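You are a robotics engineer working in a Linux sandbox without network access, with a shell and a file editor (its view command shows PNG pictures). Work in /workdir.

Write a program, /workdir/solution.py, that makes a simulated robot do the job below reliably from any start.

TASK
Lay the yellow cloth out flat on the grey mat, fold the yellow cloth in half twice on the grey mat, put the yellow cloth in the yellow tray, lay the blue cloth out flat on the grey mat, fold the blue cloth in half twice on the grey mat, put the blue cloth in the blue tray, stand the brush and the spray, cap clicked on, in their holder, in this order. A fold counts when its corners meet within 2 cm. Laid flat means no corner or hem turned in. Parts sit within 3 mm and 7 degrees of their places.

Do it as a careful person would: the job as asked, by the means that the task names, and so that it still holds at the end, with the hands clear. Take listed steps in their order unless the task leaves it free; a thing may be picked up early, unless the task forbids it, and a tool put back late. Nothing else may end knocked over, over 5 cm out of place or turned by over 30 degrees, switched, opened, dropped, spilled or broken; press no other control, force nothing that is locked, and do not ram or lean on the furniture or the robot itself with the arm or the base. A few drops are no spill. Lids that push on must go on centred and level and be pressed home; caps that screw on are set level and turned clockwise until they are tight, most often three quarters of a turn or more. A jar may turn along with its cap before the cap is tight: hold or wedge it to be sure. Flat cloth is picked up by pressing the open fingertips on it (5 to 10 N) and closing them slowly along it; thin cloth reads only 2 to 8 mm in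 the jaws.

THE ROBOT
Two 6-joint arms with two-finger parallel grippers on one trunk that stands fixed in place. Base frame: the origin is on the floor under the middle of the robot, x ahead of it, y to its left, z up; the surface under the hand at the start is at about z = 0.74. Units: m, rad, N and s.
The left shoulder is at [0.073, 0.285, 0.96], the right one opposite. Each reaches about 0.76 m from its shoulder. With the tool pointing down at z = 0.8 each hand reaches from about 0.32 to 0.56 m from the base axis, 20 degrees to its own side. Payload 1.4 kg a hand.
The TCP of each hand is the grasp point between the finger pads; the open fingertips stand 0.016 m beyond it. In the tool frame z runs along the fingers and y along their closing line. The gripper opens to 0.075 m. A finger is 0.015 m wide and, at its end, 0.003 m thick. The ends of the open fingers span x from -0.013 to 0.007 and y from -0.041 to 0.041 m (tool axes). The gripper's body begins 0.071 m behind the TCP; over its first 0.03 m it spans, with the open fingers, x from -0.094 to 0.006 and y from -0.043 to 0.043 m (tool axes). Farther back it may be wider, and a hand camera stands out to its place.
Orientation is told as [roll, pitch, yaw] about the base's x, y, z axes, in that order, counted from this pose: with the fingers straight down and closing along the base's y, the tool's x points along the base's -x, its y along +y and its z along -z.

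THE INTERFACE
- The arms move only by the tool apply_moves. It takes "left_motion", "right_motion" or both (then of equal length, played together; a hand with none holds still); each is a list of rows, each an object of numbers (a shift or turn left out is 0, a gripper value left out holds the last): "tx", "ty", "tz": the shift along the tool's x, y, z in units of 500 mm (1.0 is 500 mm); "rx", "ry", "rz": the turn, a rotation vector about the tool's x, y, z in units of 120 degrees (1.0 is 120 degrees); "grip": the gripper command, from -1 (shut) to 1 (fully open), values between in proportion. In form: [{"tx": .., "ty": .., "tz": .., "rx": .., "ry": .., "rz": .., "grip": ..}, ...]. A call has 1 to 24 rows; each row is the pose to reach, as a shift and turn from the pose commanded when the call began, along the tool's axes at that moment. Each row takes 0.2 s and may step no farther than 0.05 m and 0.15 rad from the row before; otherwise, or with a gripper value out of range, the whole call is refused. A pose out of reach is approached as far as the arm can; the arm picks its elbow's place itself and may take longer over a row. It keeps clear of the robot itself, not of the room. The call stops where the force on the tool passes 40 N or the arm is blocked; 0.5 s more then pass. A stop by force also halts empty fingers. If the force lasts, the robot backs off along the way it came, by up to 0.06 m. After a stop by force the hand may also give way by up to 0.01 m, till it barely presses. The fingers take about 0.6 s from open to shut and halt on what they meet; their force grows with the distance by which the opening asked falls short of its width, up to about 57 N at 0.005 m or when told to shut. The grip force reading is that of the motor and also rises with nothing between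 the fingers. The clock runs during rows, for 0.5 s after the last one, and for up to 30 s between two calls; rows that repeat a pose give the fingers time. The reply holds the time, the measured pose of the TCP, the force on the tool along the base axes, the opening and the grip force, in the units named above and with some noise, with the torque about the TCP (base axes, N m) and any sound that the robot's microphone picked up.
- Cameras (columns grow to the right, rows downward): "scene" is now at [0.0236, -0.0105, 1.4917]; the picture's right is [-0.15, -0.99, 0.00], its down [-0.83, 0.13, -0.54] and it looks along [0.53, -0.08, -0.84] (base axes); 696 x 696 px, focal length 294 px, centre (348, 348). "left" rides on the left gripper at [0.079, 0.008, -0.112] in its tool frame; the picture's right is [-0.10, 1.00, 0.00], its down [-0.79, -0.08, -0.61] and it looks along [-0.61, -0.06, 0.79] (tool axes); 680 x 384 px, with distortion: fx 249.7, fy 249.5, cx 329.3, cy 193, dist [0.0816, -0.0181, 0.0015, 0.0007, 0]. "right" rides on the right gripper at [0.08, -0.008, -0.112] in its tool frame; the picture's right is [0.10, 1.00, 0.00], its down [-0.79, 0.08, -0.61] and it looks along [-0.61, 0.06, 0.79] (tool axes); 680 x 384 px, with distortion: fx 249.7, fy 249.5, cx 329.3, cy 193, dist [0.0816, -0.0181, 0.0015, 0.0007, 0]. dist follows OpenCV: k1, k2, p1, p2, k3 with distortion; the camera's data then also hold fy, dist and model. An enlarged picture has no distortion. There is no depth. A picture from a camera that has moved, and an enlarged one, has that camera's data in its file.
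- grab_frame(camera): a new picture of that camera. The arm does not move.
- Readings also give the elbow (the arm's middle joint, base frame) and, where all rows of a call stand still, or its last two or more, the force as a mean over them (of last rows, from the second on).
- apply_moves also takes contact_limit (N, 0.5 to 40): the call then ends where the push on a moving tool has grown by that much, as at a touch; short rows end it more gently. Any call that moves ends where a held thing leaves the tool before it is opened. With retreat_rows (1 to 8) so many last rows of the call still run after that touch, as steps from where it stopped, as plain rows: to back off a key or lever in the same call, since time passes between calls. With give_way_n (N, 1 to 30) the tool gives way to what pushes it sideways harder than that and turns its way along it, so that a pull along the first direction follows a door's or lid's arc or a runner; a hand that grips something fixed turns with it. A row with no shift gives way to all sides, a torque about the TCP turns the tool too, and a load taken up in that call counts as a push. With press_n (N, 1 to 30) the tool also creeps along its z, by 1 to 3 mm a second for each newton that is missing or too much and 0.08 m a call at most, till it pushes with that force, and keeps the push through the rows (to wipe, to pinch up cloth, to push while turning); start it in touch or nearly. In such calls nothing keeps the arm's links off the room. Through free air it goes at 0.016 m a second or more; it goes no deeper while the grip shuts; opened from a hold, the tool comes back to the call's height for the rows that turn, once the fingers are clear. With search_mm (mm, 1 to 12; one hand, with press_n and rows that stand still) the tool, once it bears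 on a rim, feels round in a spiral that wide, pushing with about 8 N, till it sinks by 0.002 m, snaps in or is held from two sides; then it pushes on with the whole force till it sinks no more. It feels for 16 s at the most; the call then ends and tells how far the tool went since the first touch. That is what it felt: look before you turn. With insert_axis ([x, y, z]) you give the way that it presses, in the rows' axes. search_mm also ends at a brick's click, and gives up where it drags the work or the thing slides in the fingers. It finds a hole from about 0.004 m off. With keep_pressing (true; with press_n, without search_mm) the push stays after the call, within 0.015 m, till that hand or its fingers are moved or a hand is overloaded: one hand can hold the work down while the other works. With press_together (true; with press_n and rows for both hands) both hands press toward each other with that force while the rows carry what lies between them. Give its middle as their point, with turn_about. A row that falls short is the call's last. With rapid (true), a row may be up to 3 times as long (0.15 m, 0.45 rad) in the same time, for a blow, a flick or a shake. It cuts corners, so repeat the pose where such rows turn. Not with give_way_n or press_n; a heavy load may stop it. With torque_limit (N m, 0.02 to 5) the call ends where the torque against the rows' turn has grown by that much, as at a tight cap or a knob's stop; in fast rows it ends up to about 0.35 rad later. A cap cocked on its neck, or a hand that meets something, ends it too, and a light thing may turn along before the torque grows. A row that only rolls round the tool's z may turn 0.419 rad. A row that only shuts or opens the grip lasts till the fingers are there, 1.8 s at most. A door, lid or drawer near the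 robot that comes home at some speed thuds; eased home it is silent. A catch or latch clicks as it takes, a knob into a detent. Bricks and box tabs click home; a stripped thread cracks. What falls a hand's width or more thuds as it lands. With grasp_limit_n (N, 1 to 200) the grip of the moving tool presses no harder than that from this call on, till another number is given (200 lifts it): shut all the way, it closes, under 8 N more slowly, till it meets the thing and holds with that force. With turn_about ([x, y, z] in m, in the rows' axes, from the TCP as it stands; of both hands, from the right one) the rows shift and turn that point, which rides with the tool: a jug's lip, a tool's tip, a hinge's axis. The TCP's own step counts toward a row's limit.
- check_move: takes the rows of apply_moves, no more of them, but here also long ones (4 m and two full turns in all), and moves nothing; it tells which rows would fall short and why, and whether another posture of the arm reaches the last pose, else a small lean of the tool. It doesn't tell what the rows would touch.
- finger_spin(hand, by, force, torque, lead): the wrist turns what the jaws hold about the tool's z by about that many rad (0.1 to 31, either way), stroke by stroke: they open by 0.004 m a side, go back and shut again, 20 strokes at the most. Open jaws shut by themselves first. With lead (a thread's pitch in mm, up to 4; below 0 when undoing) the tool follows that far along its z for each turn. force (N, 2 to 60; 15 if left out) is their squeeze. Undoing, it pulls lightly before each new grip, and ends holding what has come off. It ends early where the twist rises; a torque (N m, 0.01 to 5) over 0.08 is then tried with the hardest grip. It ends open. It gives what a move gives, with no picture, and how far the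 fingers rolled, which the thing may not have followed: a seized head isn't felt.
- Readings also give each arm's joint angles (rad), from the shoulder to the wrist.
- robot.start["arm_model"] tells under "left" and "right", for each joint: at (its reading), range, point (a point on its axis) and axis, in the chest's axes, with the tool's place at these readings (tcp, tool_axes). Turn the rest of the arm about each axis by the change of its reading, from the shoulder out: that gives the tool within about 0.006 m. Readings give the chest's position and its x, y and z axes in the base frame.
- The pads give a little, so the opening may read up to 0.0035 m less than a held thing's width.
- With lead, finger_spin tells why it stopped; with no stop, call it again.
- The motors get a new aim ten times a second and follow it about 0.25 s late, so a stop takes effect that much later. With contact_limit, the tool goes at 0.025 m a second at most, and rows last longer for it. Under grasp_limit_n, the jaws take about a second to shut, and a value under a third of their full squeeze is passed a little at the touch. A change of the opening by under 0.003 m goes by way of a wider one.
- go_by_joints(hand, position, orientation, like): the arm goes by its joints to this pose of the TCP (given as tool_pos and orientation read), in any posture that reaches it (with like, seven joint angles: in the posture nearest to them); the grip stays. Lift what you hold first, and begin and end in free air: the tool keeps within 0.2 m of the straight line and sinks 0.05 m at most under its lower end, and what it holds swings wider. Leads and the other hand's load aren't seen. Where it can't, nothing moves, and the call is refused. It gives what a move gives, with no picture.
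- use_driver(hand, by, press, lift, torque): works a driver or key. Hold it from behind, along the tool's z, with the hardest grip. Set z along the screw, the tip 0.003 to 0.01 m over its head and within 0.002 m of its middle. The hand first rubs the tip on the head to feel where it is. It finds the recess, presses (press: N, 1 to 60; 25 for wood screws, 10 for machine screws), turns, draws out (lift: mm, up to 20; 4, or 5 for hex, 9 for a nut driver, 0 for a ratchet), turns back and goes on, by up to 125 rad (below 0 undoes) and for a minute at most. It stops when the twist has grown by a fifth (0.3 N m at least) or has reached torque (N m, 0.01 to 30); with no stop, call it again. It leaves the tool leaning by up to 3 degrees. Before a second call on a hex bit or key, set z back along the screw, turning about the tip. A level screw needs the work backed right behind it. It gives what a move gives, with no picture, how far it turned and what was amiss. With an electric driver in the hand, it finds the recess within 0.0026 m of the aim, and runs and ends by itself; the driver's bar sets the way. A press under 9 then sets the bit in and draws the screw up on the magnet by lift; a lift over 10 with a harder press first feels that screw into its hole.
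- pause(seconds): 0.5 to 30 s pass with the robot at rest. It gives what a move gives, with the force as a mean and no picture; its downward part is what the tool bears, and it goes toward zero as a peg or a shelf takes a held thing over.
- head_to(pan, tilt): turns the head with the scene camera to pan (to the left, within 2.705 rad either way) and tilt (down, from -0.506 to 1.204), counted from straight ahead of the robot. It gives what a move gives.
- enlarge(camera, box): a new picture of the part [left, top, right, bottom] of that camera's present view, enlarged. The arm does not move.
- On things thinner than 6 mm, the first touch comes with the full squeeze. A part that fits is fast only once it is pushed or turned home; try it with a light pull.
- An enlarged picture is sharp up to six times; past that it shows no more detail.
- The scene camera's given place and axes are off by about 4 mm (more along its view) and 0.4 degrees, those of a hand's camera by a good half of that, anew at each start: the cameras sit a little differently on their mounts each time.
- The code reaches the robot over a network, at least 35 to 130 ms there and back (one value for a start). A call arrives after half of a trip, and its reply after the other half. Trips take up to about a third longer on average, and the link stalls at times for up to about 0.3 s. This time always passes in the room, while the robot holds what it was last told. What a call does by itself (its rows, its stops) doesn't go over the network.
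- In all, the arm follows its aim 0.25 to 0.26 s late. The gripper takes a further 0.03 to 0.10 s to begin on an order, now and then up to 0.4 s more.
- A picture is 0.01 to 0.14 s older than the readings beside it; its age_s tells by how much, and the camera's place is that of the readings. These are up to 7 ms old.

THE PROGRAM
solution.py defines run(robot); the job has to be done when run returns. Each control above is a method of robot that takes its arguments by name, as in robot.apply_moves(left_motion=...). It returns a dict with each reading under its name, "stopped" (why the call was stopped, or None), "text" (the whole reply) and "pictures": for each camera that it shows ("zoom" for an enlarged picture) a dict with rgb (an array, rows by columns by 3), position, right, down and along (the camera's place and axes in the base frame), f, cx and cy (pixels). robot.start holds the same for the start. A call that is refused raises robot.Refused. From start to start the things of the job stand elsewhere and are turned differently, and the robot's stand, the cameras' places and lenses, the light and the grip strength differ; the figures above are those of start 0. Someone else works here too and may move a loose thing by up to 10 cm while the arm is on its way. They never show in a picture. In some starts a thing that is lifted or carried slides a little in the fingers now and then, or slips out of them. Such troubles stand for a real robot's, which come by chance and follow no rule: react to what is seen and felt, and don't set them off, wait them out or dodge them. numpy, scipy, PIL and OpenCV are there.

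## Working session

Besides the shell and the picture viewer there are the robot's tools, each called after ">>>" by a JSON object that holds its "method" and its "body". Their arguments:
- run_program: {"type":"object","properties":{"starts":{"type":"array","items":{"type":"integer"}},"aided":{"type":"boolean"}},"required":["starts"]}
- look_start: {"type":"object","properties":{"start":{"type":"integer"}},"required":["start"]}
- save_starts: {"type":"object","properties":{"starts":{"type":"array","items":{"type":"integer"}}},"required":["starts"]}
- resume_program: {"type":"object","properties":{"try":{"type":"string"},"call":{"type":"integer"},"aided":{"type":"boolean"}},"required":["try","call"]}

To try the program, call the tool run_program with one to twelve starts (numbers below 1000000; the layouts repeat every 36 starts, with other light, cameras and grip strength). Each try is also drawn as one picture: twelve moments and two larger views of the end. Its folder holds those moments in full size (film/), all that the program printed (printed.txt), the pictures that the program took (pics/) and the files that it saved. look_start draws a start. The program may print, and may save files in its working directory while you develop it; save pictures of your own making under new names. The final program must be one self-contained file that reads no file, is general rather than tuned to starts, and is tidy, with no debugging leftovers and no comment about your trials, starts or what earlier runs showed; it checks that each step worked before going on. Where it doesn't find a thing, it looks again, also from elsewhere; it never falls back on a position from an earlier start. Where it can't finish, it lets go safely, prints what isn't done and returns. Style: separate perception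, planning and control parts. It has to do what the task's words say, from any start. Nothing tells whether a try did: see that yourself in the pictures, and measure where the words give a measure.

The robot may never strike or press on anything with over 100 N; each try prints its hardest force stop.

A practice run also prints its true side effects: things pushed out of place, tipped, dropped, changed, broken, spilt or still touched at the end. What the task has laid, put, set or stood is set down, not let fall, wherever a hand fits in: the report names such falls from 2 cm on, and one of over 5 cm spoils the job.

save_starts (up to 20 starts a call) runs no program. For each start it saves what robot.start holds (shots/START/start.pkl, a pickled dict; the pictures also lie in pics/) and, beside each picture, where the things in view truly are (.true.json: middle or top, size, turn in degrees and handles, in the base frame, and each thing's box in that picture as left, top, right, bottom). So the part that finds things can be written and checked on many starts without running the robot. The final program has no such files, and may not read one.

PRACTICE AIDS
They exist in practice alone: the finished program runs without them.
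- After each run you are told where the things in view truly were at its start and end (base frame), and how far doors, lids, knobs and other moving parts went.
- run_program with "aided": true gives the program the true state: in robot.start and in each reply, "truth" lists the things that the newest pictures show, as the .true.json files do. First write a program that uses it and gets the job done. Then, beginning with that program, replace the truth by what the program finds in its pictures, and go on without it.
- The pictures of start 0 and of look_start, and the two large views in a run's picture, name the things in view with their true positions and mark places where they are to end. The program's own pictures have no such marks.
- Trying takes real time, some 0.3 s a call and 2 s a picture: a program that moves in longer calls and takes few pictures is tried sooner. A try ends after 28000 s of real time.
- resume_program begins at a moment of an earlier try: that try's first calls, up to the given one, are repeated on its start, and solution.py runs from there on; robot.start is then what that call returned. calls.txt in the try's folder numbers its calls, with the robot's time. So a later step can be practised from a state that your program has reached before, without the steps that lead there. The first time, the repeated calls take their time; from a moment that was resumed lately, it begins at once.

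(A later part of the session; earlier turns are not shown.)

```bash
cd /workdir && cat src/45_clothplan.py | tail -n +201; cat src/30_cloth.py
```

```text
    """Both hands' fingertips on these two spots, to go on by these shifts; or None."""
    plans = []
    for order in ((0, 1), (1, 0)):
        if spots[order[0]][1] < spots[order[1]][1] - 0.06:
            continue
        options = {hand: [] for hand in HANDS}
        for (hand, k), turn in itertools.product(zip(HANDS, order), (0, -0.5, 0.5, -1.0, 1.0)):
            yaw = azimuth(room, hand, spots[k]) + turn
            place = spots[k] + 0.004 * along(yaw)
            options[hand] += [(2 * (pinch.lean - 0.15) ** 2 + 0.2 * abs(turn), pinch) for pinch, _ in
                              leaning_pinches(room, hand, [place, place + shifts[k]], yaw, opening=0.0) if pinch.lean > 0.05]
        pair = pair_of_pinches(room, {hand: sorted(found, key=lambda option: option[0]) for hand, found in options.items()})
        moves = {hand: shifts[k] for hand, k in zip(HANDS, order)}
        if pair and room.apart({hand: pinch.pose().moved(np.r_[moves[hand], 0.0]) for hand, pinch in pair[1].items()}):
            plans.append((pair[0], Slide(pair[1], moves)))
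    return min(plans, key=lambda plan: plan[0])[1] if plans else None


def spot_within(cloth, start, way):
    """The first place from start along this way that has room for a fingertip on the cloth."""
    places = start + np.outer(np.arange(-0.01, 0.09, 0.001), way)
    return places[(cloth.grid.look_up(cloth.depth, places) > 0.008).argmax()]


def plan_stretch(room, cloth, quad):
    """Pin one end of the shortest side and pull at the other, nearer to the pleat, to draw that out; or None."""
    k = int(quad.lengths.argmin())
    a, b, beyond_b, beyond_a = np.roll(quad.corners, -k, 0)
    shares = np.linspace(0.08, 0.92, 40)
    lines = np.array([a + s * (b - a) + t * (beyond_a - a) for s in shares for t in (0.08, 0.16, 0.24, 0.32)])
    creases = cloth.grid.look_up(cloth.creases, lines).reshape(len(shares), -1).mean(1) ** 2
    if creases @ shares > 0.5 * creases.sum():
        a, b, beyond_a, beyond_b = b, a, beyond_b, beyond_a
    for pulled, pinned in ((0.05, 0.05), (0.05, 0.25), (0.25, 0.25), (0.25, 0.5), (0.5, 0.5), (0.05, 0.6), (0.25, 0.9)):
        start, opposite, pin = a + pulled * (beyond_a - a), b + pulled * (beyond_b - b), b + pinned * (beyond_b - b)
        way, missing = unit(start - opposite), CLOTH_SIDE - norm(start - opposite)
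        for back in (0.0, 0.06) if missing > 0.003 else ():
            spots = [spot_within(cloth, start, -way), spot_within(cloth, pin + (0.012 + back) * way, way)]
            plan = plan_slide(room, spots, [(missing + 0.006) * way, np.zeros(2)])
            if plan:
                return plan
    return None


def plan_corner_pull(room, cloth, quad, k):
    """Pin the cloth and pull a rumpled corner out along the diagonal; or None."""
    start, way = quad.corners[k], quad.inward(k)
    pull = -(min(quad.corner_gaps[k], 0.03) + 0.006) * way
    plans = (plan_slide(room, [spot_within(cloth, start, way), start + far * turned(way, angle)], [pull, np.zeros(2)])
             for far, angle in ((0.25, 0.0), (0.18, 0.0), (0.2, 0.45), (0.2, -0.45)))
    return next(filter(None, plans), None)


def plan_corner_lift(room, cloth, quad, k):
    """A pinch that raises a corner off the mat, so that a tip which is turned under falls open; or None."""
    options, outer = [], quad.corners[k] + (max(quad.corner_gaps[k], 0.014) + 0.026) * quad.inward(k)
    for hand, half, turn in itertools.product(HANDS, (1, -1), (0.0, 0.35, -0.35)):
        way = turned(quad.inward(k), turn)
        place = outer + PINCH_OPENING / 2 * way
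        options += [(abs(wrap(pinch.yaw - azimuth(room, hand, place))) + 2 * abs(pinch.lean - 0.1) + 4 * abs(turn), hand, pinch)
                    for _, pinch in leaning_pinches(room, hand, [place + PINCH_OPENING / 2 * way, place],
                                                    heading(way) - half * np.pi / 2, anchor=half)]
    plans = ({hand: pinch} for _, hand, pinch in sorted(options, key=lambda option: option[0])[:6]
             if room.way_in({hand: pinch.pose(0.04)}) is not None)
    return next(plans, None)


def skew_of(quad, mat):
    return wrap(heading(quad.midpoints[0] - quad.midpoints[2]) - mat.yaw, np.pi / 2)


def plan_shift(room, cloth, quad):
    """Draw the spread cloth toward the mat's middle, and square with it, by the two corners that lead; or None."""
    way = flat_places(room.mat)[0] - quad.middle
    k = quad.facing(way)
    ends = [(quad.corners[j], quad.inward(j)) for j in (k, (k + 1) % 4)]
    for share, inset in itertools.product((1.0, 0.5), (0.0, 0.2)):
        shift, turn = share * unit(way) * min(norm(way), 0.09), -share * np.clip(skew_of(quad, room.mat), -0.3, 0.3)
        spots = [spot_within(cloth, corner + inset * (other - corner), inward) for (corner, inward), (other, _) in zip(ends, ends[::-1])]
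        plan = plan_slide(room, spots, [quad.middle + shift + turned(spot - quad.middle, turn) - spot for spot in spots])
        if plan:
            return plan
    return None


def fold_pinches(room, ends):
    """Pinches that close across the line between these ends, and their cost; or None."""
    inset = FOLD_INSET * unit(ends[0] - ends[1])
    places = sorted([ends[0] - inset, ends[1] + inset], key=lambda place: -place[1])
    options = {hand: sorted(((2 * (pinch.lean - 0.15) ** 2, pinch) for pinch, in
                             leaning_pinches(room, hand, [place], heading(other - place))), key=lambda option: option[0])
               for hand, place, other in zip(HANDS, places, places[::-1])}
    return pair_of_pinches(room, options)


def plan_fold(room, pinches, target, onward, ramp):
    """Lift a cloth double by pinches on its middle line and lay it down with its middle at target; or None."""
    start, pleat = station_of(pinches, 0.03), PINCH_OPENING / 2
    gap, turn = start[2] + 0.003, start[3] + wrap(heading(onward) - start[3], np.pi)
    length = CLOTH_SIDE / 2 - pleat
    end = target + onward * (length - CLOTH_SIDE / 4)
    steps = [(length + 0.11 * ramp, length + 0.02), (length + 0.06 * ramp, length + 0.003), (length + 0.01 * ramp, length - 0.015),
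             (length / 2 + 0.005, length / 2), (0.022, 0.02), (0.0, 0.005),
             (-0.004, 0.011), (-pleat - 0.008, 0.012)]  # the open jaws topple the pleat, clear of the upper layer
    stations = [(end - onward * short, height, gap, turn) for short, height in steps]
    yaws, leans = ({hand: value(pinch) for hand, pinch in pinches.items()}
                   for value in (lambda pinch: pinch.yaw - start[3], lambda pinch: pinch.lean))
    way = (pair_way(room, stations[:1], yaws, leans) and pair_way(room, stations[-1:], yaws, leans)
           and pair_way(room, rising((start[0], length + 0.025, gap, start[3]), stations[0], 2) + stations[1:], yaws, leans))
    return way and Carry(pinches, [{hand: pinch.pose(0.03) for hand, pinch in pinches.items()}] + way, onward)


def fold_places(mat, onward, length):
    """Places on the mat for the middle of a folded cloth, so long, whose fold leads onward; the best in reach first."""
    free = MAT_HALF - 0.012 - CLOTH_SIDE * abs(onward) / 4 - length * abs(onward[::-1]) / 2
    places = [mat.place(free * share) for share in itertools.product((-1, -0.5, 0, 0.5, 1), repeat=2)]
    return sorted(places, key=lambda place: norm(place - [0.42, 0.0]))


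def plan_first_fold(room, quad, side):
    """Fold the flat cloth and lay it turned so that both hands can take it for the second fold; or None."""
    k = quad.facing(np.array([0.0, 1.0]))
    pair = fold_pinches(room, quad.midpoints[[k, k - 2]])
    for way, ramp, angle in itertools.product((side, -side), RAMPS, np.radians([60, 70, 80, 120, 110, 100, 50, 90])) if pair else ():
        onward, places = along(way * angle), []
        for place in fold_places(room.mat, onward, CLOTH_SIDE):
            places += [place] * all(norm(place - other) > 0.017 for other in places)
        for target in places[:5]:
            plan = plan_fold(room, pair[1], target, onward, ramp)
            second = target + np.outer([1, -1], onward) * CLOTH_SIDE / 4
            if plan and all(fold_pinches(room, second + [shift, 0]) for shift in (0.008, -0.008)):
                return plan
    return None


def plan_second_fold(room, spine, hem, tray):
    """Fold the once-folded cloth across, and lay it so that it can be drawn to the tray by its closed corner; or None."""
    pair = fold_pinches(room, [spine, hem])
    side, closed = np.sign(tray.middle[1] - room.mat.middle[1]), np.sign(spine[1] - hem[1]) * np.pi / 4
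    for ramp, angle in itertools.product(RAMPS, side * np.radians([45, 60, 25, 10, -10]) - closed) if pair else ():
        outward = along(angle + closed)
        places = fold_places(room.mat, along(angle), CLOTH_SIDE / 2)
        for target in sorted(places, key=lambda place: norm(place - room.mat.place([-0.04, 0.05 * side]))):
            plan = plan_fold(room, pair[1], target, along(angle), ramp)
            if plan and plan_stow(room, target + (CLOTH_SIDE / 8 ** 0.5 + 0.008) * outward, -outward, tray):
                return plan
    return None


def plan_stow(room, corner, inward, tray):
    """Gather the folded cloth's closed corner from outside, and draw it over the rim and along the tray's diagonal; or None."""
    hand = "left" if tray.middle[1] > room.mat.middle[1] else "right"
    onward = max((unit(turned(c, tray.yaw)) for c in SQUARE), key=lambda way: way @ unit(tray.middle - corner - 0.1 * inward))
    held, turn = PINCH_OPENING - 0.008, wrap(heading(onward) - heading(-inward))
    end = tray.middle + onward * (CLOTH_SIDE / 8 ** 0.5 - held + 0.01)
    yaws = heading(inward) + np.array([1, -1]) * np.pi / 2
    for yaw in sorted(yaws, key=lambda yaw: abs(wrap(yaw - azimuth(room, hand, corner)))):
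        anchor = np.sign(left_of(along(yaw)) @ inward)
        place = corner + (held - PINCH_OPENING / 2) * inward + 0.002 * along(yaw)
        for pinch, in leaning_pinches(room, hand, [place], yaw, anchor=anchor, roll=anchor * STOW_ROLL)[:3]:
            start = pinch.pose(0.03, 0.0).tip[:2]
            route = [(start - 0.015 * inward, STOW_HEIGHT, 0.0), (end - 0.17 * onward, STOW_HEIGHT, turn),
                     (end - 0.08 * onward, STOW_HEIGHT, turn), (end - 0.015 * onward, 0.034, turn), (end, TRAY_FLOOR + 0.008, turn)]
            if (start - route[1][0]) @ onward > 0:
                del route[1]
            holds = [reachable_hold(room, hand, at(place, z), pinch.yaw + more) for place, z, more in route]
            if all(holds) and room.way_in({hand: pinch.pose(0.04)}) is not None:
                return Carry({hand: pinch}, [{hand: hold.pose()} for hold in holds], onward)
    return None
# ----------------------------------------------------------------------------
# Perception: trays and cloths
# ----------------------------------------------------------------------------

COLOURS = {"yellow": (24, 122), "blue": (106, 95)}  # hue, least saturation
TRAY_HALF, TRAY_RIM, TRAY_FLOOR = 0.088, 0.02, 0.004
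CLOTH_SIDE, CLOTH_HEIGHT = 0.25, 0.002
SHARP = 0.25  # the least squareness of a free corner


def colour_mask(view, colour):
    hue, least = COLOURS[colour]
    hsv = cv2.cvtColor(cv2.GaussianBlur(view.rgb, (0, 0), 0.7), cv2.COLOR_RGB2HSV).astype(np.float32)
    return ((abs(wrap(hsv[..., 0] - hue, 180)) < 11) & (hsv[..., 1] > least) & (hsv[..., 2] > 25)).astype(np.uint8)


def hull_mask(view, points):
    hull = cv2.convexHull(np.round(view.project(points) * 8).astype(np.int32))
    return cv2.fillConvexPoly(np.zeros(view.rgb.shape[:2], np.uint8), hull, 1, shift=3)


def tray_box(tray, margin=0.0):
    return [at(place, height) for place in tray.place(SQUARE * (TRAY_HALF + margin)) for height in (0.0, TRAY_RIM)]


def find_tray(view, colour):
    """The square of this colour that has a tray's size, or None."""
    mask = colour_mask(view, colour).astype(np.float32)
    grid = Grid(view.on_level(np.array(mask.shape[::-1]) / 2), 0.45, 0.003)
    top = view.sample(mask, grid.points(TRAY_RIM / 2))
    size, best = int(2 * TRAY_HALF / grid.step), (0.0, None)
    for yaw in np.radians(np.arange(-45, 45, 5)):
        turn = cv2.getRotationMatrix2D(tuple((np.array(top.shape) - 1) / 2), -np.degrees(yaw), 1.0)
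        upright = cv2.warpAffine(top, turn, top.shape)
        inside, near, far = (cv2.blur(upright, (n, n)) * n * n for n in (size - 2, size + 4, size + 10))
        score = 3 * inside / (size - 2) ** 2 - 2 - (far - near) / (12 * size + 84)
        row, column = np.unravel_index(score.argmax(), score.shape)
        pixel = cv2.invertAffineTransform(turn) @ [column, row, 1]
        best = max(best, (score.max(), Square(grid.place(pixel), yaw)), key=lambda pair: pair[0])
    return refine_tray(view, mask, best[1]) if best[0] > 0.35 else None


def tray_is_at(view, colour, tray):
    return colour_mask(view, colour)[hull_mask(view, tray_box(tray, -0.003)) > 0].mean() > 0.95


def refine_tray(view, mask, tray):
    """Fit the tray's silhouette to the mask's border."""
    inner = cv2.distanceTransform(mask.astype(np.uint8), cv2.DIST_L2, 5)
    distance = cv2.distanceTransform(1 - mask.astype(np.uint8), cv2.DIST_L2, 5) - inner
    shares = np.linspace(0.12, 0.88, 15)[:, None]

    def gaps(x):
        square, points = Square(x[:2], x[2]), []
        corners = square.place(SQUARE * TRAY_HALF)
        for a, b in zip(corners, np.roll(corners, -1, 0)):
            faces_camera = left_of(b - a) @ (view.pose.p[:2] - a) < 0
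            points += [at(place, 0.002 if faces_camera else TRAY_RIM) for place in a + shares * (b - a)]
        return ndimage.map_coordinates(distance, view.project(points).T[::-1], order=1, mode="nearest")

    x = least_squares(gaps, [*tray.middle, tray.yaw], loss="cauchy", f_scale=2.0, x_scale=[0.01, 0.01, 0.1]).x
    return Square(x[:2], x[2])


def resampled(loop, step=0.001):
    closed = np.vstack([loop, loop[:1]])
    length = np.r_[0, np.cumsum(np.linalg.norm(np.diff(closed, axis=0), axis=1))]
    marks = np.arange(0, length[-1], step)
    return np.stack([np.interp(marks, length, closed[:, k]) for k in (0, 1)], 1)


def signed_area(loop):
    return 0.5 * float(np.sum(loop[:, 0] * np.roll(loop[:, 1], -1) - loop[:, 1] * np.roll(loop[:, 0], -1)))


@dataclass
class Corner:
    """A sharp turn of a cloth's outline, which runs counterclockwise."""
    place: np.ndarray
    index: int
    edges: np.ndarray  # directions of the outline's two arms: the one before, the one after
    angle: float
    square: float  # near 1 for a sharp right angle
    quality: float  # near 1 if it also lies flat and single

    @property
    def inward(self):
        return unit(self.edges.sum(0))


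@dataclass
class Hem:
    """A stretch of the outline that may be a hem between two corners."""
    ends: np.ndarray
    ways: np.ndarray  # its direction from each end
    length: float
    score: float  # above 0 for a likely one


class Cloth:
    """A cloth as one picture shows it, laid onto the table's plane."""

    def __init__(self, view, mask, hidden, height):
        self.view, self.mask, self.height = view, mask, height
        contour = max(cv2.findContours(mask, cv2.RETR_EXTERNAL, cv2.CHAIN_APPROX_NONE)[0], key=len)[:, 0]
        contour = ndimage.gaussian_filter1d(contour.astype(float), 1.0, axis=0, mode="wrap")
        outline = resampled(view.on_level(contour, height)[:, :2])
        self.outline = outline if signed_area(outline) > 0 else outline[::-1]
        self.area = signed_area(self.outline)
        self.grid = Grid((outline.min(0) + outline.max(0)) / 2, np.ptp(outline, axis=0) / 2 + 0.02, 0.001)
        self.filled = cv2.fillPoly(np.zeros(self.grid.shape, np.uint8),
                                   [np.round(self.grid.pixel(outline)).astype(np.int32)], 1)
        self.depth = cv2.distanceTransform(self.filled, cv2.DIST_L2, 5) * self.grid.step
        self.middle = self.grid.place(np.argwhere(self.filled).mean(0)[::-1])
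        self.top = view.sample(view.rgb, self.grid.points(height))
        self.creases = self._creases()
        pixels = np.round(view.project([at(place, height) for place in self.outline])).astype(int)
        pixels = np.clip(pixels, 0, np.array(mask.shape[::-1]) - 1)
        self.cut = cv2.dilate(hidden, np.ones((9, 9), np.uint8))[pixels[:, 1], pixels[:, 0]] > 0
        self.corners = self._corners()

    def _creases(self):
        """The steepness of the shading within the outline, in shares of the brightness per millimetre."""
        inside = (self.depth > 0.0025).astype(np.float32)
        light = np.log(self.top.max(-1).astype(np.float32) + 5)
        smooth = cv2.GaussianBlur(light * inside, (0, 0), 1.5) / (cv2.GaussianBlur(inside, (0, 0), 1.5) + 1e-6)
        return np.hypot(*np.gradient(smooth)) * inside

    def stretch(self, index, first, last):
        return self.outline[np.arange(index + first, index + last, np.sign(last - first)) % len(self.outline)]

    def _angles(self, span):
        before, after = (np.roll(self.outline, k, 0) - self.outline for k in (span, -span))
        return (np.arctan2(*before.T[::-1]) - np.arctan2(*after.T[::-1])) % (2 * np.pi)

    def _corners(self):
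        sharp, wide = self._angles(9), self._angles(30)
        turn = sharp + self._angles(18)
        peaks = (turn == ndimage.minimum_filter1d(turn, 21, mode="wrap")) & (np.minimum(sharp, wide + 0.2) < 2.5)
        corners = []
        for index in np.nonzero(peaks & ~ndimage.maximum_filter1d(self.cut, 21, mode="wrap"))[0]:
            arms = [self.stretch(index, 3 * way, 22 * way) for way in (-1, 1)]
            edges = np.array([unit(arm[-7:].mean(0) - arm[:7].mean(0)) for arm in arms])
            angle = (heading(edges[0]) - heading(edges[1])) % (2 * np.pi)
            place = self.outline[index]
            if 0.5 < angle < 2.4:
                normals = np.array([left_of(edge) for edge in edges])
                meeting = np.linalg.solve(normals, [n @ arm.mean(0) for n, arm in zip(normals, arms)])
                place = meeting if norm(meeting - place) < 0.005 else place
            shape = np.array([(sharp[index] - 1.68) / 0.3, (angle - np.pi / 2) / 0.25, (wide[index] - np.pi / 2) / 0.35])
            near = (np.linalg.norm(self.grid.points()[..., :2] - place, axis=-1) < 0.04) & (self.depth > 0.003)
            creased = np.percentile(self.creases[near], 92) if near.any() else 1.0
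            square = float(np.exp(-shape @ shape / 4))
            corners.append(Corner(place, int(index), edges, angle, square, square / (1 + (creased / 0.03) ** 2)))
        return corners

    def hems(self):
        """Stretches between two corners, scored by how long, straight and smooth they are."""
        hems = []
        for a, b in itertools.permutations([corner for corner in self.corners if corner.angle < 2.6], 2):
            count, chord, line = (b.index - a.index) % len(self.outline), norm(b.place - a.place), unit(b.place - a.place)
            if not 0.12 < chord < CLOTH_SIDE + 0.018 or not 100 < count < 330:
                continue
            points = self.stretch(a.index, 0, count)
            insets = (points - a.place) @ left_of(line)
            band = points[count // 8:-count // 8:2, None] + np.outer([0.004, 0.008, 0.014, 0.022], left_of(line))
            rough = np.minimum(self.grid.look_up(self.creases, band), 0.05).mean()
            length = min(CLOTH_SIDE, chord + 0.6 * (count / 1000 - chord) * (insets.min() > -0.015))
            ends = sum(0.6 * c.square + 0.3 * c.quality - 0.5 * max(0.0, c.angle - 1.9) for c in (a, b))
            score = 8 * (length - CLOTH_SIDE) + 25 * insets.min() - 6 * insets.max() - 50 * rough + ends
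            ways = np.array([unit(points[55] - points[8]), unit(points[-55] - points[-8])])
            hems.append(Hem(np.array([a.place, b.place]), ways, length, float(score)))
        return hems

    def within(self, place, distance):
        """The middle of what lies of the cloth at this distance from a place on its outline."""
        places = self.grid.place(np.argwhere(self.filled)[:, ::-1])
        return places[np.argsort(abs(np.linalg.norm(places - place, axis=1) - distance))[:150]].mean(0)

    def sharpness(self, place):
        """How much like a free corner the outline is at this place, from 0 to 1."""
        return max((corner.square for corner in self.corners if norm(corner.place - place) < 0.016), default=0.0)


class Quad:
    """Four straight hems fitted to a cloth's outline, counterclockwise."""

    def __init__(self, cloth):
        outline = cloth.outline
        corners = cv2.boxPoints(cv2.minAreaRect(outline.astype(np.float32))).astype(float)
        corners = corners if signed_area(corners) > 0 else corners[::-1]
        for _ in range(3):
            shares, insets = self._measure(corners, outline)
            lines = []
            for k, start in enumerate(corners):
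                mine = (abs(insets).argmin(0) == k) & (abs(shares[k] - 0.5) < 0.4)
                points = outline[mine] if mine.sum() > 10 else np.array([start, corners[(k + 1) % 4]])
                line = cv2.fitLine((1000 * points).astype(np.float32), cv2.DIST_HUBER, 0, 0.01, 0.01).ravel()
                lines.append([*left_of(line[:2]), left_of(line[:2]) @ line[2:] / 1000])
            pairs = np.stack([np.roll(lines, 1, 0), lines], 1)
            if abs(np.linalg.det(pairs[..., :2])).min() < 0.5:
                break
            corners = np.linalg.solve(pairs[..., :2], pairs[..., 2:])[..., 0]
        shares, insets = self._measure(corners, outline)
        self.corners, self.middle = corners, corners.mean(0)
        self.lengths = np.linalg.norm(np.roll(corners, -1, 0) - corners, axis=1)
        self.midpoints = (np.roll(corners, -1, 0) + corners) / 2
        self.corner_gaps = np.maximum(np.linalg.norm(outline[:, None] - corners, axis=-1).min(0), 0.0)
        self.hem_gaps = np.array([np.max(abs(insets[k]), initial=0.0,
                                         where=(abs(insets).argmin(0) == k) & (abs(shares[k] - 0.5) < 0.4))
                                  for k in range(4)])

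    @staticmethod
    def _measure(corners, points):
        """For each hem and point: how far along the hem it lies, as a share, and how far inside."""
        hems = np.roll(corners, -1, 0) - corners
        offsets = points - corners[:, None]
        lengths = np.linalg.norm(hems, axis=1, keepdims=True) + 1e-9
        return ((offsets * hems[:, None]).sum(-1) / lengths ** 2,
                (offsets * (hems[:, ::-1] * [-1, 1])[:, None]).sum(-1) / lengths)

    def inward(self, k):
        return unit(unit(self.corners[k - 1] - self.corners[k]) + unit(self.corners[(k + 1) % 4] - self.corners[k]))

    def facing(self, way):
        """The number of the hem that lies farthest this way."""
        return int(np.argmax([left_of(unit(self.corners[k] - self.corners[(k + 1) % 4])) @ way for k in range(4)]))


def is_spread(cloth, quad):
    """Whether the cloth lies single and four-sided, though it may be pleated or have a tip turned in."""
    return cloth.area > 0.044 and quad.hem_gaps.max() < 0.016 and 0.17 < quad.lengths.min() and quad.lengths.max() < 0.275


def is_flat(cloth, quad):
    """Whether it has its whole size, straight hems and four sharp corners."""
    tips = [max((c for c in cloth.corners if norm(c.place - corner) < 0.016), key=lambda c: c.square, default=None)
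            for corner in quad.corners]
    if not all(tip and tip.square > SHARP for tip in tips):
        return False
    sides = np.array([norm(a.place - b.place) for a, b in zip(tips, tips[1:] + tips[:1])])
    return abs(sides - CLOTH_SIDE).max() < 0.009 and cloth.area > 0.0605 and quad.hem_gaps.max() < 0.007


def is_folded(cloth, quad, way, length, width):
    """Whether the outline is a clean rectangle, so long across this way and so wide along it."""
    sides = np.roll(quad.lengths, -quad.facing(way)) - [length, width] * 2
    return sides.min() > -0.012 and sides.max() < 0.011 and quad.corner_gaps.max() < 0.012 and quad.hem_gaps.max() < 0.008


def overhang(mat, places):
    """How far these places reach beyond the mat."""
    return float(abs(mat.offset(places)).max() - MAT_HALF)


def find_cloth(view, colour, tray=None, hidden=None, height=CLOTH_HEIGHT):
    """The largest patch of this colour outside its tray, or None."""
    hidden = np.zeros(view.rgb.shape[:2], np.uint8) if hidden is None else hidden.astype(np.uint8)
    hidden[[0, -1]] = hidden[:, [0, -1]] = 1
    if tray is not None:
        hidden |= hull_mask(view, tray_box(tray, 0.004))
    mask = cv2.morphologyEx(colour_mask(view, colour) & (1 - hidden), cv2.MORPH_OPEN, np.ones((2, 2), np.uint8))
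    mask = np.maximum(mask, np.roll(mask, -1, (0, 1))) & colour_mask(view, colour) & (1 - hidden)
    count, labels, stats, _ = cv2.connectedComponentsWithStats(mask)
    if count < 2 or stats[1:, cv2.CC_STAT_AREA].max() < 600:
        return None
    return Cloth(view, (labels == 1 + stats[1:, cv2.CC_STAT_AREA].argmax()).astype(np.uint8), hidden, height)


def has_moved(before, now, colour):
    """Whether the later of two like pictures shows this colour where the earlier one does not."""
    new = colour_mask(now, colour) > cv2.dilate(colour_mask(before, colour), np.ones((7, 7), np.uint8))
    return cv2.morphologyEx(new.astype(np.uint8), cv2.MORPH_OPEN, np.ones((3, 3), np.uint8)).sum() > 200


def flap_lengths(view, colour, place, yaw):
    """How far the cloth reaches to either side of a hand that has gathered it at this place on its edge."""
    aside = np.arange(-0.135, 0.136, 0.002)
    strip = place + aside[:, None, None] * left_of(along(yaw)) + np.arange(0.0, 0.026, 0.005)[:, None] * along(yaw)
    points = np.dstack([strip, np.full(strip.shape[:2], TABLE + CLOTH_HEIGHT)])
    covered = view.sample(colour_mask(view, colour), points).mean(1) > 0.4
    return np.array([-aside[covered].min(initial=0.0), aside[covered].max(initial=0.0)])
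```

```bash
cd /workdir && cat src/50_control.py src/60_setup.py; cat dev/e18.py dev/dbg.py
```

```text
# ----------------------------------------------------------------------------
# Control: moves, cameras and touches
# ----------------------------------------------------------------------------

ROW_TIME, MAX_ROWS = 0.2, 24


def grip_value(opening):
    return float(np.clip(2 * opening / FULL_OPENING - 1, -1, 1))


class Motion:
    """Moves the hands between true poses, keeping track of what is commanded."""

    def __init__(self, robot):
        self.robot = robot
        self.reply = robot.start
        self.arms = {hand: Arm(hand) for hand in HANDS}
        self.command = {hand: self.reading(hand) for hand in HANDS}
        self.adrift = dict.fromkeys(HANDS, False)
        self.opening = {hand: FULL_OPENING if self.width(hand) > 0.07 else self.width(hand) for hand in HANDS}

    def call(self, name, **arguments):
        reply = getattr(self.robot, name)(**arguments)
        if "left_tool_pos" in reply:
            self.reply = reply
        return reply

    def reading(self, hand):
        turn = Rotation.from_euler("xyz", self.reply[hand + "_orientation"]).as_matrix()
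        return Pose(np.array(self.reply[hand + "_tool_pos"], float), turn @ POINTING_DOWN)

    def pose(self, hand):
        return self.arms[hand].true_pose(self.reading(hand))

    def width(self, hand):
        return self.reply[hand + "_gripper_width"]

    def force(self, hand):
        return np.array(self.reply[hand + "_force"], float)

    def _rows(self, hand, steps):
        start, rows = self.command[hand], []
        for pose, opening in steps:
            shift = start.R.T @ (pose.p - start.p) / 0.5
            turn = rot_vector(start.R.T @ pose.R) / np.radians(120)
            values = map(float, (*shift, *turn, grip_value(opening)))
            rows.append(dict(zip(("tx", "ty", "tz", "rx", "ry", "rz", "grip"), values)))
        return rows

    def _short_rows(self, rows, scale):
        """The rows cut up so that none steps too far, each with the number of the row that it came from."""
        last, result = self.command, []
        for number, row in enumerate(rows):
            poses = {hand: self.arms[hand].within_reach(pose) for hand, (pose, _) in row.items()}
            count = 1 + int(max(max(norm(pose.p - last[hand].p) / 0.049, norm(rot_vector(last[hand].R.T @ pose.R)) / 0.147)
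                                for hand, pose in poses.items()) / scale)
            result += [(number, {hand: (last[hand].towards(pose, (k + 1) / count), row[hand][1]) for hand, pose in poses.items()})
                       for k in range(count)]
            last = poses
        return result

    def play(self, steps, persist=False, **options):
        """Run rows of (commanded pose, opening) per hand. Returns why they ended early, or None.

        With persist they go on after a row that falls short or in which the jaws come up empty.
        """
        rows = [{hand: way[min(k, len(way) - 1)] for hand, way in steps.items()} for k in range(max(map(len, steps.values())))]
        while rows:
            short = self._short_rows(rows, 3 if options.get("rapid") else 1)
            numbers, part = zip(*short[:MAX_ROWS])
            reply = self.call("apply_moves", **{hand + "_motion": self._rows(hand, [row[hand] for row in part])
                                                for hand in steps}, **options)
            cut = reply["stopped"] or " ".join(f"{key} {reply[key]}" for key in reply if "out of reach" in key)
            row = re.search(r"row (\d+)", cut)
            done = int(np.clip(int(row.group(1)), 1, len(part))) if row else len(part)
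            for hand in steps:
                self.command[hand], self.opening[hand] = part[done - 1][hand]
                if reply["stopped"] or f"{hand} hand" in cut:
                    self.command[hand] = self.reading(hand)
                    self.adrift[hand] |= not reply["stopped"]
            if cut and not (persist and ("out of reach" in cut or "left the tool" in cut)):
                return cut
            rows = rows[numbers[done - 1] + 1:] if cut else [row for _, row in short[MAX_ROWS:]]
        return None

    def resume_command(self, hand):
        """After a row has fallen short, command the present pose anew so that it is known again."""
        if self.adrift[hand]:
            command = self.command[hand]
            angles = Rotation.from_matrix(command.R @ POINTING_DOWN).as_euler("xyz")
            try:
                self.call("go_by_joints", hand=hand, position=command.p.tolist(), orientation=angles.tolist(),
                          like=list(self.reply[hand + "_joint angles"]))
                self.adrift[hand] = False
            except self.robot.Refused:
                pass

    def steps(self, ways, speed, openings=None, leads=None):
        """Rows through the true poses in ways, all hands passing theirs together."""
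        rows = {hand: [] for hand in ways}
        last, passed = dict(self.command), {hand: self.reading(hand) for hand in ways}
        for poses in zip(*ways.values()):
            aims = {hand: self.arms[hand].reading_for(pose) for hand, pose in zip(ways, poses)}
            goal = {hand: aim.led(leads[hand]) if leads else self.arms[hand].overcoming(passed[hand], aim)
                    for hand, aim in aims.items()}
            passed = aims
            count = max(max(norm(goal[hand].p - last[hand].p) / (speed * ROW_TIME),
                            norm(rot_vector(last[hand].R.T @ goal[hand].R)) / 0.14) for hand in ways)
            count = max(1, int(np.ceil(count)))
            for hand in ways:
                opening = (openings or {}).get(hand, self.opening[hand])
                rows[hand] += [(last[hand].towards(goal[hand], (k + 1) / count), opening) for k in range(count)]
            last.update(goal)
        return rows

    def move(self, ways, speed=0.22, openings=None, leads=None, **options):
        return self.play(self.steps(ways, speed, openings, leads), **options)

    def travel(self, ways, openings=None, **options):
        """Go through these true poses in free air, turning the joints evenly."""
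        rows = {hand: [] for hand in ways}
        last = {hand: self.arms[hand].joints(self.command[hand]) for hand in ways}
        for poses in zip(*ways.values()):
            goal = {hand: self.arms[hand].joints(self.arms[hand].reading_for(pose)) for hand, pose in zip(ways, poses)}
            for count in itertools.count(1):
                part = {hand: [self.arms[hand].chain(q)[0] for q in np.linspace(last[hand], goal[hand], count + 1)]
                        for hand in ways}
                if all(norm(b.p - a.p) < 0.06 and norm(rot_vector(a.R.T @ b.R)) < 0.24
                       for way in part.values() for a, b in zip(way, way[1:])):
                    break
            for hand in ways:
                rows[hand] += [(pose, (openings or {}).get(hand, self.opening[hand])) for pose in part[hand][1:]]
            last = goal
        for hand, way in rows.items():
            (end, opening), before = way.pop(), way[-1][0] if way else self.command[hand]
            way += [(before.towards(end, share), opening) for share in (0.55, 0.85, 1.0, 1.0)]
        return self.play(rows, rapid=True, **options)

    def lead(self, hand):
        """How far the command is ahead of the reading."""
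        command, reading = self.command[hand], self.reading(hand)
        return Pose(command.p - reading.p, command.R @ reading.R.T)

    def press(self, poses, force):
        """From just above, press down at these true poses. Returns the leads that keep the push."""
        lags = {hand: self.lead(hand) for hand in poses}
        leads = {hand: lags[hand].led(self.arms[hand].give(pose, -force * UP)) for hand, pose in poses.items()}
        rows = self.steps({hand: [pose] for hand, pose in poses.items()}, 0.1, leads=lags)
        for hand, pose in poses.items():
            touch, opening = rows[hand][-1]
            push = self.arms[hand].reading_for(pose).led(leads[hand])
            rows[hand] += [(touch, opening), (push, opening)]
        self.play(rows)
        return leads

    def settle(self, goals, reach=0.0015, turn=0.006, tries=4):
        """Push the commands on until the hands, which trail them, stand at these true poses."""
        goals = {hand: self.arms[hand].reading_for(pose) for hand, pose in goals.items()}
        for _ in range(tries):
            steps = {}
            for hand, goal in goals.items():
                arm, now = self.arms[hand], self.reading(hand)
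                if norm(goal.tip - now.tip) > reach or norm(rot_vector(goal.R @ now.R.T)) > turn:
                    q, aimed = arm.joints(now), arm.joints(self.command[hand])
                    error = np.clip(arm.joints(goal) - q, -0.03, 0.03)
                    lead = np.sign(error) * np.clip(np.sign(error) * (aimed - q), 0.6 * arm.LAG, 3 * arm.LAG)
                    aim = arm.chain(np.where(abs(error) > min(0.0012, reach), q + error + lead, aimed))[0]
                    steps[hand] = [(aim, self.opening[hand])]
            if not steps:
                return None
            cut = self.play(steps)
            if cut:
                return cut
        return None

    def grip(self, openings, rows=1, **options):
        """Take the jaws to these openings evenly, with the hands standing still."""
        return self.play({hand: [(self.command[hand], self.opening[hand] + (goal - self.opening[hand]) * (k + 1) / rows)
                                 for k in range(rows)] for hand, goal in openings.items()}, **options)


class Cameras:
    """Takes pictures and gives them their cameras' true poses."""

    def __init__(self, motion):
        self.motion = motion
        self.correction = Pose(np.zeros(3), np.eye(3))
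        self.wide, self.head = {}, None

    def _take(self, camera, name, **arguments):
        reply = self.motion.call(name, camera=camera, **arguments)
        view = View(next(iter(reply["pictures"].values())))
        if camera == "scene":
            view.pose = Pose(view.told.p + self.correction.p, self.correction.R @ view.told.R)
        else:
            view.pose = self.motion.arms[camera].true_camera(self.motion.reading(camera), view.told)
        return view

    def whole(self, camera):
        self.wide[camera] = self._take(camera, "grab_frame")
        return self.wide[camera]

    def enlarged(self, camera, box):
        return self._take(camera, "enlarge", box=[int(round(v)) for v in box])

    def scene(self, places, border=0.0, height=0.0):
        """An enlarged scene picture that holds these places on the table."""
        wide = self.wide["scene"]
        corners = [at(place + border * corner, z) for place in np.atleast_2d(places)
                   for corner in SQUARE for z in (0.0, height)]
        pixels = wide.project(corners)
        size = len(wide.rgb)
        half = float(np.clip(np.ptp(pixels, axis=0).max() / 2, size / 12, size / 2))
        middle = np.clip((pixels.min(0) + pixels.max(0)) / 2, half, size - half)
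        return self.enlarged("scene", [*(middle - half), *(middle + half)])

    def glance(self, find):
        """Turn the head this way and that until find(view) gives something, and turn it back."""
        pan, tilt = self.head
        for more_pan, more_tilt in ((0.0, 0.0), (0.4, -0.1), (-0.4, -0.1)):
            self.motion.call("head_to", pan=pan + more_pan, tilt=tilt + more_tilt)
            found = find(self.enlarged("scene", [140, 140, 556, 556]))
            if found:
                break
        self.motion.call("head_to", pan=pan, tilt=tilt)
        return found

    def close_up(self, hand, points):
        """An enlarged picture from a hand that holds these points."""
        wide = self.whole(hand)
        pixels, size = wide.project(points), np.array(wide.rgb.shape[1::-1])
        half = size / 2 * np.clip((np.ptp(pixels, axis=0) / size).max(), 0.25, 0.7)
        middle = np.clip((pixels.min(0) + pixels.max(0)) / 2, half, size - half)
        return self.enlarged(hand, [*(middle - half), *(middle + half)])


def by_hand(way):
    """A list of poses per hand, from a list of steps that each give every hand's pose."""
    return {hand: [step[hand] for step in way] for hand in way[0]}


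class Hands:
    """Takes the hands between their parking places and the work."""

    def __init__(self, motion, cameras, room):
        self.motion, self.cameras, self.room = motion, cameras, room

    def approach(self, poses, openings=None):
        """Whether the hands got from their parking places to these poses."""
        via = self.room.way_in(poses)
        if via is None or self.motion.travel(by_hand(via + [poses]), openings, persist=True):
            return False
        for hand in poses:
            self.motion.resume_command(hand)
        return all(norm(self.motion.pose(hand).tip - pose.tip) < 0.025 for hand, pose in poses.items())

    def park(self, hands, rise=0.0):
        motion, poses = self.motion, {hand: self.motion.pose(hand) for hand in hands}
        if rise:
            poses = {hand: self.room.raised(hand, pose, rise * UP) or pose.moved(rise * UP) for hand, pose in poses.items()}
            motion.move(by_hand([poses]), speed=0.15, persist=True)
        parked, via = {hand: parking_pose(hand) for hand in hands}, self.room.way_in(poses)
        if via is None and len(hands) > 1:
            for hand in sorted(hands, key=lambda hand: poses[hand].p[0]):
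                self.park([hand])
            return
        motion.travel(by_hand((via or []) + [parked]), persist=True)
        for hand in hands:
            motion.resume_command(hand)

def sighting_poses(arm, mat):
    """Hand poses of varied posture from which the camera sees most of the mat."""
    wishes = [(-0.16, 0.08, 0.20, 0.1, 0.15), (-0.08, 0.07, 0.15, 1.3, 0.15), (-0.05, 0.10, 0.13, 0.7, 0.45),
              (-0.14, -0.04, 0.16, 0.0, 0.35), (-0.02, 0.00, 0.13, 1.0, 0.10), (-0.12, 0.02, 0.21, 0.6, 0.20),
              (-0.10, 0.13, 0.14, 0.9, 0.05)]
    poses = []
    for x, y, height, yaw, lean in wishes:
        point = at(mat.place([x, y * arm.side]), height)
        point[0] = max(point[0], 0.26)
        options = (Pose(point, tool_axes(-arm.side * yaw, lean + more)) for more in np.arange(0, 0.5, 0.05))
        poses += list(itertools.islice((pose for pose in options if arm.margin(pose) > 0.15), 1))
    return poses


def set_up(motion, cameras):
    """Clear the view, find the mat and calibrate the scene camera and both arms against it."""
    motion.move({hand: [parking_pose(hand)] for hand in HANDS}, openings=dict.fromkeys(HANDS, FULL_OPENING))
    for pan, tilt in ((-0.1, 1.0), (0.1, 0.9), (-0.3, 0.9)):
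        motion.call("head_to", pan=pan, tilt=tilt)
        mat = find_mat(cameras.whole("scene"))
        view = mat and cameras.scene(mat.middle, MAT_HALF + 0.04)
        fit = mat and fit_camera_to_mat(view, mat, (25, 12, 5, 3))
        if fit:
            break
    else:
        raise Failed("the mat was not found")
    cameras.head = pan, tilt
    shift = (view.told.p - fit[0].p) * [1, 1, 0]
    mat.middle = mat.middle + shift[:2]
    cameras.correction = Pose(fit[0].p + shift - view.told.p, fit[0].R @ view.told.R.T)
    cameras.wide["scene"].pose = fit[0].moved(shift)
    for hand in HANDS:
        arm, sightings = motion.arms[hand], []
        fingertips = fingertip_gaps(cameras.enlarged(hand, [250, 120, 420, 216]), motion.reading(hand),
                                    motion.width(hand))
        for pose in sighting_poses(arm, mat):
            motion.travel({hand: [pose]})
            view = cameras.whole(hand)
            fit = fit_camera_to_mat(view, mat, (32, 15, 6, 3), gripper_shadow(view))
            if fit:
                sightings.append(Sighting(motion.reading(hand), view.told, *fit))
                arm.errors = fit_arm_errors(arm, sightings, fingertips)
        DBG(hand, len(sightings), 'sightings, last err', fit and np.degrees(rot_vector(fit[0].R @ view.pose.R.T)).round(2), fit and ((fit[0].p - view.pose.p) * 1e3).round(1), bool(fingertips))
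        if len(sightings) < 3:
            raise Failed(f"the {hand} camera does not see the mat")
        motion.travel({hand: [parking_pose(hand)]})
    return mat

LIMIT = 420
LANES = {0: ('yellow', 23), 2: ('yellow', 23), 5: ('yellow', 18), 6: ('yellow', 28), 9: ('yellow', 18), 12: ('yellow', 28), 15: ('blue', 23),
         1: ('blue', 18), 4: ('blue', 23), 24: ('blue', 28), 10: ('blue', 23), 7: ('blue', 18)}
_START = [0]
def DEV_HOOK(job):
    t = job.hands.motion.reply['time_s'] - _START[0]
    if job.state == LOOSE and t > LIMIT - 110 and job.cloth.area > 0.058 and job.last[:4] != 'fold': job.state = FLAT; DBG('FORCED flat')
    if job.state == LOOSE and job.last == 'fold1' and job.cloth.area < 0.036 and job.quad.hem_gaps.max() < 0.012: job.state = HALVED; DBG('FORCED halved')
    if job.state == LOOSE and job.last == 'fold2' and t > LIMIT - 150: job.state = QUARTERED; DBG('FORCED quartered')
    if t > LIMIT - 50 * (job.state == LOOSE): raise Failed('time')
    PHOTOS['keep'] = {LOOSE: ('raised', 'reopened'), FLAT: (), HALVED: ('lifted', 'down', 'free'), QUARTERED: ('closed', 'down')}[job.state]; PHOTOS['air'] = job.state == HALVED
def run(robot):
    try:
        no = int(_os.getcwd().split('start')[-1].split('_')[0]); col, ClothHands.ALL_LAYERS = LANES[no]
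        m, c, room = RESUMED(robot); DBG(LANES[no]); _START[0] = m.reply['time_s'] - 40
        jobs = {cc: ClothJob(m, c, room, cc, s) for cc, s in (('yellow', 1), ('blue', -1))}
        for j in jobs.values(): j.find_tray()
        ItemJob(m, c, room).look()
        jobs[col].do(); DBG('DONE', NOW(m))
        if m.reply['time_s'] < LIMIT - 140: jobs['blue' if col == 'yellow' else 'yellow'].do(); DBG('DONE', NOW(m))
    except Failed as e: DBG('FAILED', e)
    except Exception:
        import traceback; DBG(traceback.format_exc())

import pickle as _pk, time as _time, os as _os
np.set_printoptions(precision=4, suppress=True, linewidth=200)
_T0 = _time.time()
def DBG(*a):
    with open('log.txt', 'a') as f: print(*a, file=f)
_N = [0]
def SAVE(name, obj):
    _N[0] += 1
    if isinstance(obj, np.ndarray):
        cv2.imwrite(f'd{_N[0]:03d}_{name}.jpg', obj[..., ::-1] if obj.ndim == 3 else obj, [1, 92])
    else:
        d = {k: ((v.p, v.R) if isinstance(v, Pose) else v) for k, v in obj.__dict__.items()}
        _pk.dump(d, open(f'd{_N[0]:03d}_{name}.pk', 'wb'))
def LOAD(f):
    v = View.__new__(View); d = _pk.load(open(f, 'rb'))
    v.__dict__.update({k: (Pose(*x) if isinstance(x, tuple) else x) for k, x in d.items()}); return v
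_call = Motion.call
_CALLS = [0]
def _logged(self, name, **k):
    t0 = self.reply['time_s']; r = _call(self, name, **k); _CALLS[0] += 1
    n = len(k.get('left_motion', k.get('right_motion', [])))
    with open('texts.txt', 'a') as f: print(f'#{_CALLS[0]} {name} rows={n} dt={r.get("time_s", t0) - t0:.1f}', ' | '.join(l for l in r['text'].split('\n') if not any(w in l for w in ('elbow', 'chest', 'torque:', 'head pan', 'orientation'))) if name == 'apply_moves' else '', file=f)
    cut = r.get('stopped') or next((key + ' ' + str(r[key]) for key in r if 'out of reach' in key), None)
    extra = [l for l in r['text'].split('\n') if ('sound' in l or 'leant' in l or 'heard' in l)]
    if cut or extra: DBG('   !', _CALLS[0], name, cut, extra)
    if 'truth' in r: self.truth = {**getattr(self, 'truth', {}), **{t['name']: t for t in r['truth']}}
    return r
Motion.call = _logged
def NOW(m): return f"[#{_CALLS[0]} t={m.reply['time_s']} real={_time.time()-_T0:.0f}]"
def DRAW(cloth, marks=(), scale=2):
    im = cv2.resize(cloth.top, None, fx=scale, fy=scale, interpolation=cv2.INTER_CUBIC)
    P = lambda p: tuple(int(v) for v in np.round((cloth.grid.pixel(p) + 0.5) * scale - 0.5))
    for c in cloth.corners:
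        col = (255, 0, 0) if c.quality > 0.3 else (255, 255, 255)
        cv2.circle(im, P(c.place), 4, col, 1)
        cv2.putText(im, f'{c.quality:.2f}', P(c.place + 0.012 * c.inward), 0, 0.5, col, 1)
    for p in marks: cv2.drawMarker(im, P(p), (255, 0, 255), 1, 12, 2)
    cv2.putText(im, f'A={cloth.area*1e4:.0f}', (2, im.shape[0] - 5), 0, 0.6, (0, 255, 0), 1)
    n = max(im.shape[:2] + (330 * scale,)); out = np.zeros((n, n, 3), np.uint8); out[:im.shape[0], :im.shape[1]] = im
    return out
def STATE(m, hs=('right',)):
    def tipz(h): p = m.pose(h); return round(((p.tip[2] - TABLE) - 0.005 * abs(p.R[2, 0])) * 1e3, 1)
    return ' | '.join(f"{h[0]} {m.pose(h).tip[:2].round(3)} z={tipz(h)} tilt={np.degrees(m.pose(h).R[2,1]):.1f} w={m.width(h)*1e3:.1f} g={m.reply[h+'_gripper_force']:.0f} F={m.force(h).round(0)}" for h in hs) + f" t={m.reply['time_s']} #{_CALLS[0]}"
_NAMES = {'brush': 'dust brush', 'spray': 'screen spray', 'cap': 'spray cap'}
def TRUTH(hand, b):
    T = getattr(hand.motion, 'truth', {}); t = T.get(_NAMES[b.kind.name])
    if not t or 'grey mat' not in T: return (b.foot - [0, 0, TABLE]).round(4).tolist()
    c = np.array(t['centre']) + np.r_[hand.room.mat.middle - T['grey mat']['top'][:2], 0]
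    return f"err{((b.foot + b.axis * t['size'][2] / 2 - c) * 1e3).round(1).tolist()} tilt{t.get('tilt')}"
def SIGHT(hand, view, body, seen, tag='sight'):
    im = view.rgb.copy()
    for b, col in ((body, (0, 255, 0)), (seen, (255, 0, 255))):
        for p in view.project(silhouette(b.kind, b.foot, b.axis, view.pose.p)) if b else (): cv2.circle(im, tuple(np.round(np.clip(p, -9, 999)).astype(int).tolist()), 2, col, -1)
    SAVE(f'{tag}_{body.kind.name}', im); SAVE(f'{tag}_{body.kind.name}', view)
    DBG(' ', tag, body.kind.name, 'expected', TRUTH(hand, body), 'seen', seen and (((seen.foot - body.foot) * 1e3).round(1).tolist(), TRUTH(hand, seen), round(float(likeness(view, item_mask(view, body.kind.colour), body.kind, seen.foot, seen.axis)), 2)))

PHOTOS = {'keep': (), 'air': False}
def SNAP(hands, hs, label):
    if label not in PHOTOS['keep']: return
    ims = []
    for h in hs:
        im = cv2.resize(hands.cameras.enlarged(h, [235, 75, 435, 188]).rgb, (400, 226), interpolation=cv2.INTER_AREA); im = np.clip(im.astype(np.float32) ** 0.8 * 3.3, 0, 255).astype(np.uint8)
        cv2.putText(im, f'{h[0]} {label} w={hands.motion.width(h)*1e3:.1f}', (3, 216), 0, 0.55, (255, 0, 255), 2); ims.append(im)
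    SAVE('snap_' + label, np.vstack(ims))
def AIR(hands):
    if PHOTOS['air']: SAVE('air', hands.cameras.scene([hands.motion.pose(h).tip[:2] for h in HANDS], 0.05, 0.10).rgb)
def SEEN(job, name):
    cl, q = job.cloth, job.quad
    if cl is None: DBG('SEEN', name, None); return
    SAVE(name, cl.view); SAVE(name, DRAW(cl, q.corners))
    tips = [round(max((c.square for c in cl.corners if norm(c.place - k) < 0.016), default=0.0), 1) for k in q.corners]
    DBG('SEEN', job.colour, name, f'd{_N[0]:03d} A={cl.area*1e4:.0f} len', (q.lengths * 1e3).round().astype(int).tolist(), 'cgap', (q.corner_gaps * 1e3).round().astype(int).tolist(), 'hgap', int(q.hem_gaps.max() * 1e3), 'tips', tips, 'over', round(overhang(job.room.mat, cl.outline) * 1e3), NOW(job.hands.motion))
def RESUMED(robot):
    """Motion, cameras and room at a resumed moment, with the start's calibration cached."""
    no = int(_os.getcwd().split('start')[-1].split('_')[0]); m = Motion(robot); c = Cameras(m); f = f'/workdir/cal/{no}.pk'
    if m.reply['time_s'] > 1:
        for h in HANDS: m.adrift[h] = True; m.resume_command(h)
    if _os.path.exists(f) and m.reply['time_s'] > 1:
        d = _pk.load(open(f, 'rb')); c.head = d['head']; c.correction = Pose(*d['corr']); mat = Square(*d['mat'])
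        for h in HANDS: m.arms[h].errors = d[h]
        m.move({h: [parking_pose(h)] for h in HANDS})
        m.call('head_to', pan=c.head[0], tilt=c.head[1]); c.whole('scene')
    else:
        mat = set_up(m, c); d = dict(head=c.head, corr=(c.correction.p, c.correction.R), mat=(mat.middle, mat.yaw), **{h: m.arms[h].errors for h in HANDS})
        _pk.dump(d, open('cal.pk', 'wb'))
    DBG(_os.getcwd(), mat, NOW(m))
    return m, c, Room(m.arms, mat)
def FILM(hands, label, hs=HANDS, box=(170, 0, 510, 192)):
    ims = []
    for h in hs:
        im = cv2.resize(hands.cameras.enlarged(h, box).rgb, (510, 288), interpolation=cv2.INTER_AREA); im = np.clip(im.astype(np.float32) ** 0.8 * 3.3, 0, 255).astype(np.uint8)[::-1, ::-1].copy()
        cv2.putText(im, f'{h[0]} {label} z={(hands.motion.pose(h).tip[2]-TABLE)*1e3:.0f} w={hands.motion.width(h)*1e3:.1f}', (3, 280), 0, 0.6, (255, 0, 255), 2); ims.append(im)
    SAVE('film_' + label, np.vstack(ims))
def ZOOM(H, h, label, box=(215, 60, 455, 196), size=(420, 238)):
    im = cv2.resize(H.cameras.enlarged(h, box).rgb, size, interpolation=cv2.INTER_AREA); im = np.clip(im.astype(np.float32) ** 0.8 * 3.3, 0, 255).astype(np.uint8)[::-1, ::-1].copy()
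    cv2.putText(im, f'{h[0]} {label} z={(H.motion.pose(h).tip[2]-TABLE)*1e3:.0f} w={H.motion.width(h)*1e3:.1f}', (3, size[1] - 8), 0, 0.55, (255, 0, 255), 2); return im
def SHEET(name, ims, cols=4):
    ims = ims + [ims[0] * 0] * (-len(ims) % cols); SAVE(name, np.vstack([np.hstack(ims[k:k + cols]) for k in range(0, len(ims), cols)]))
```

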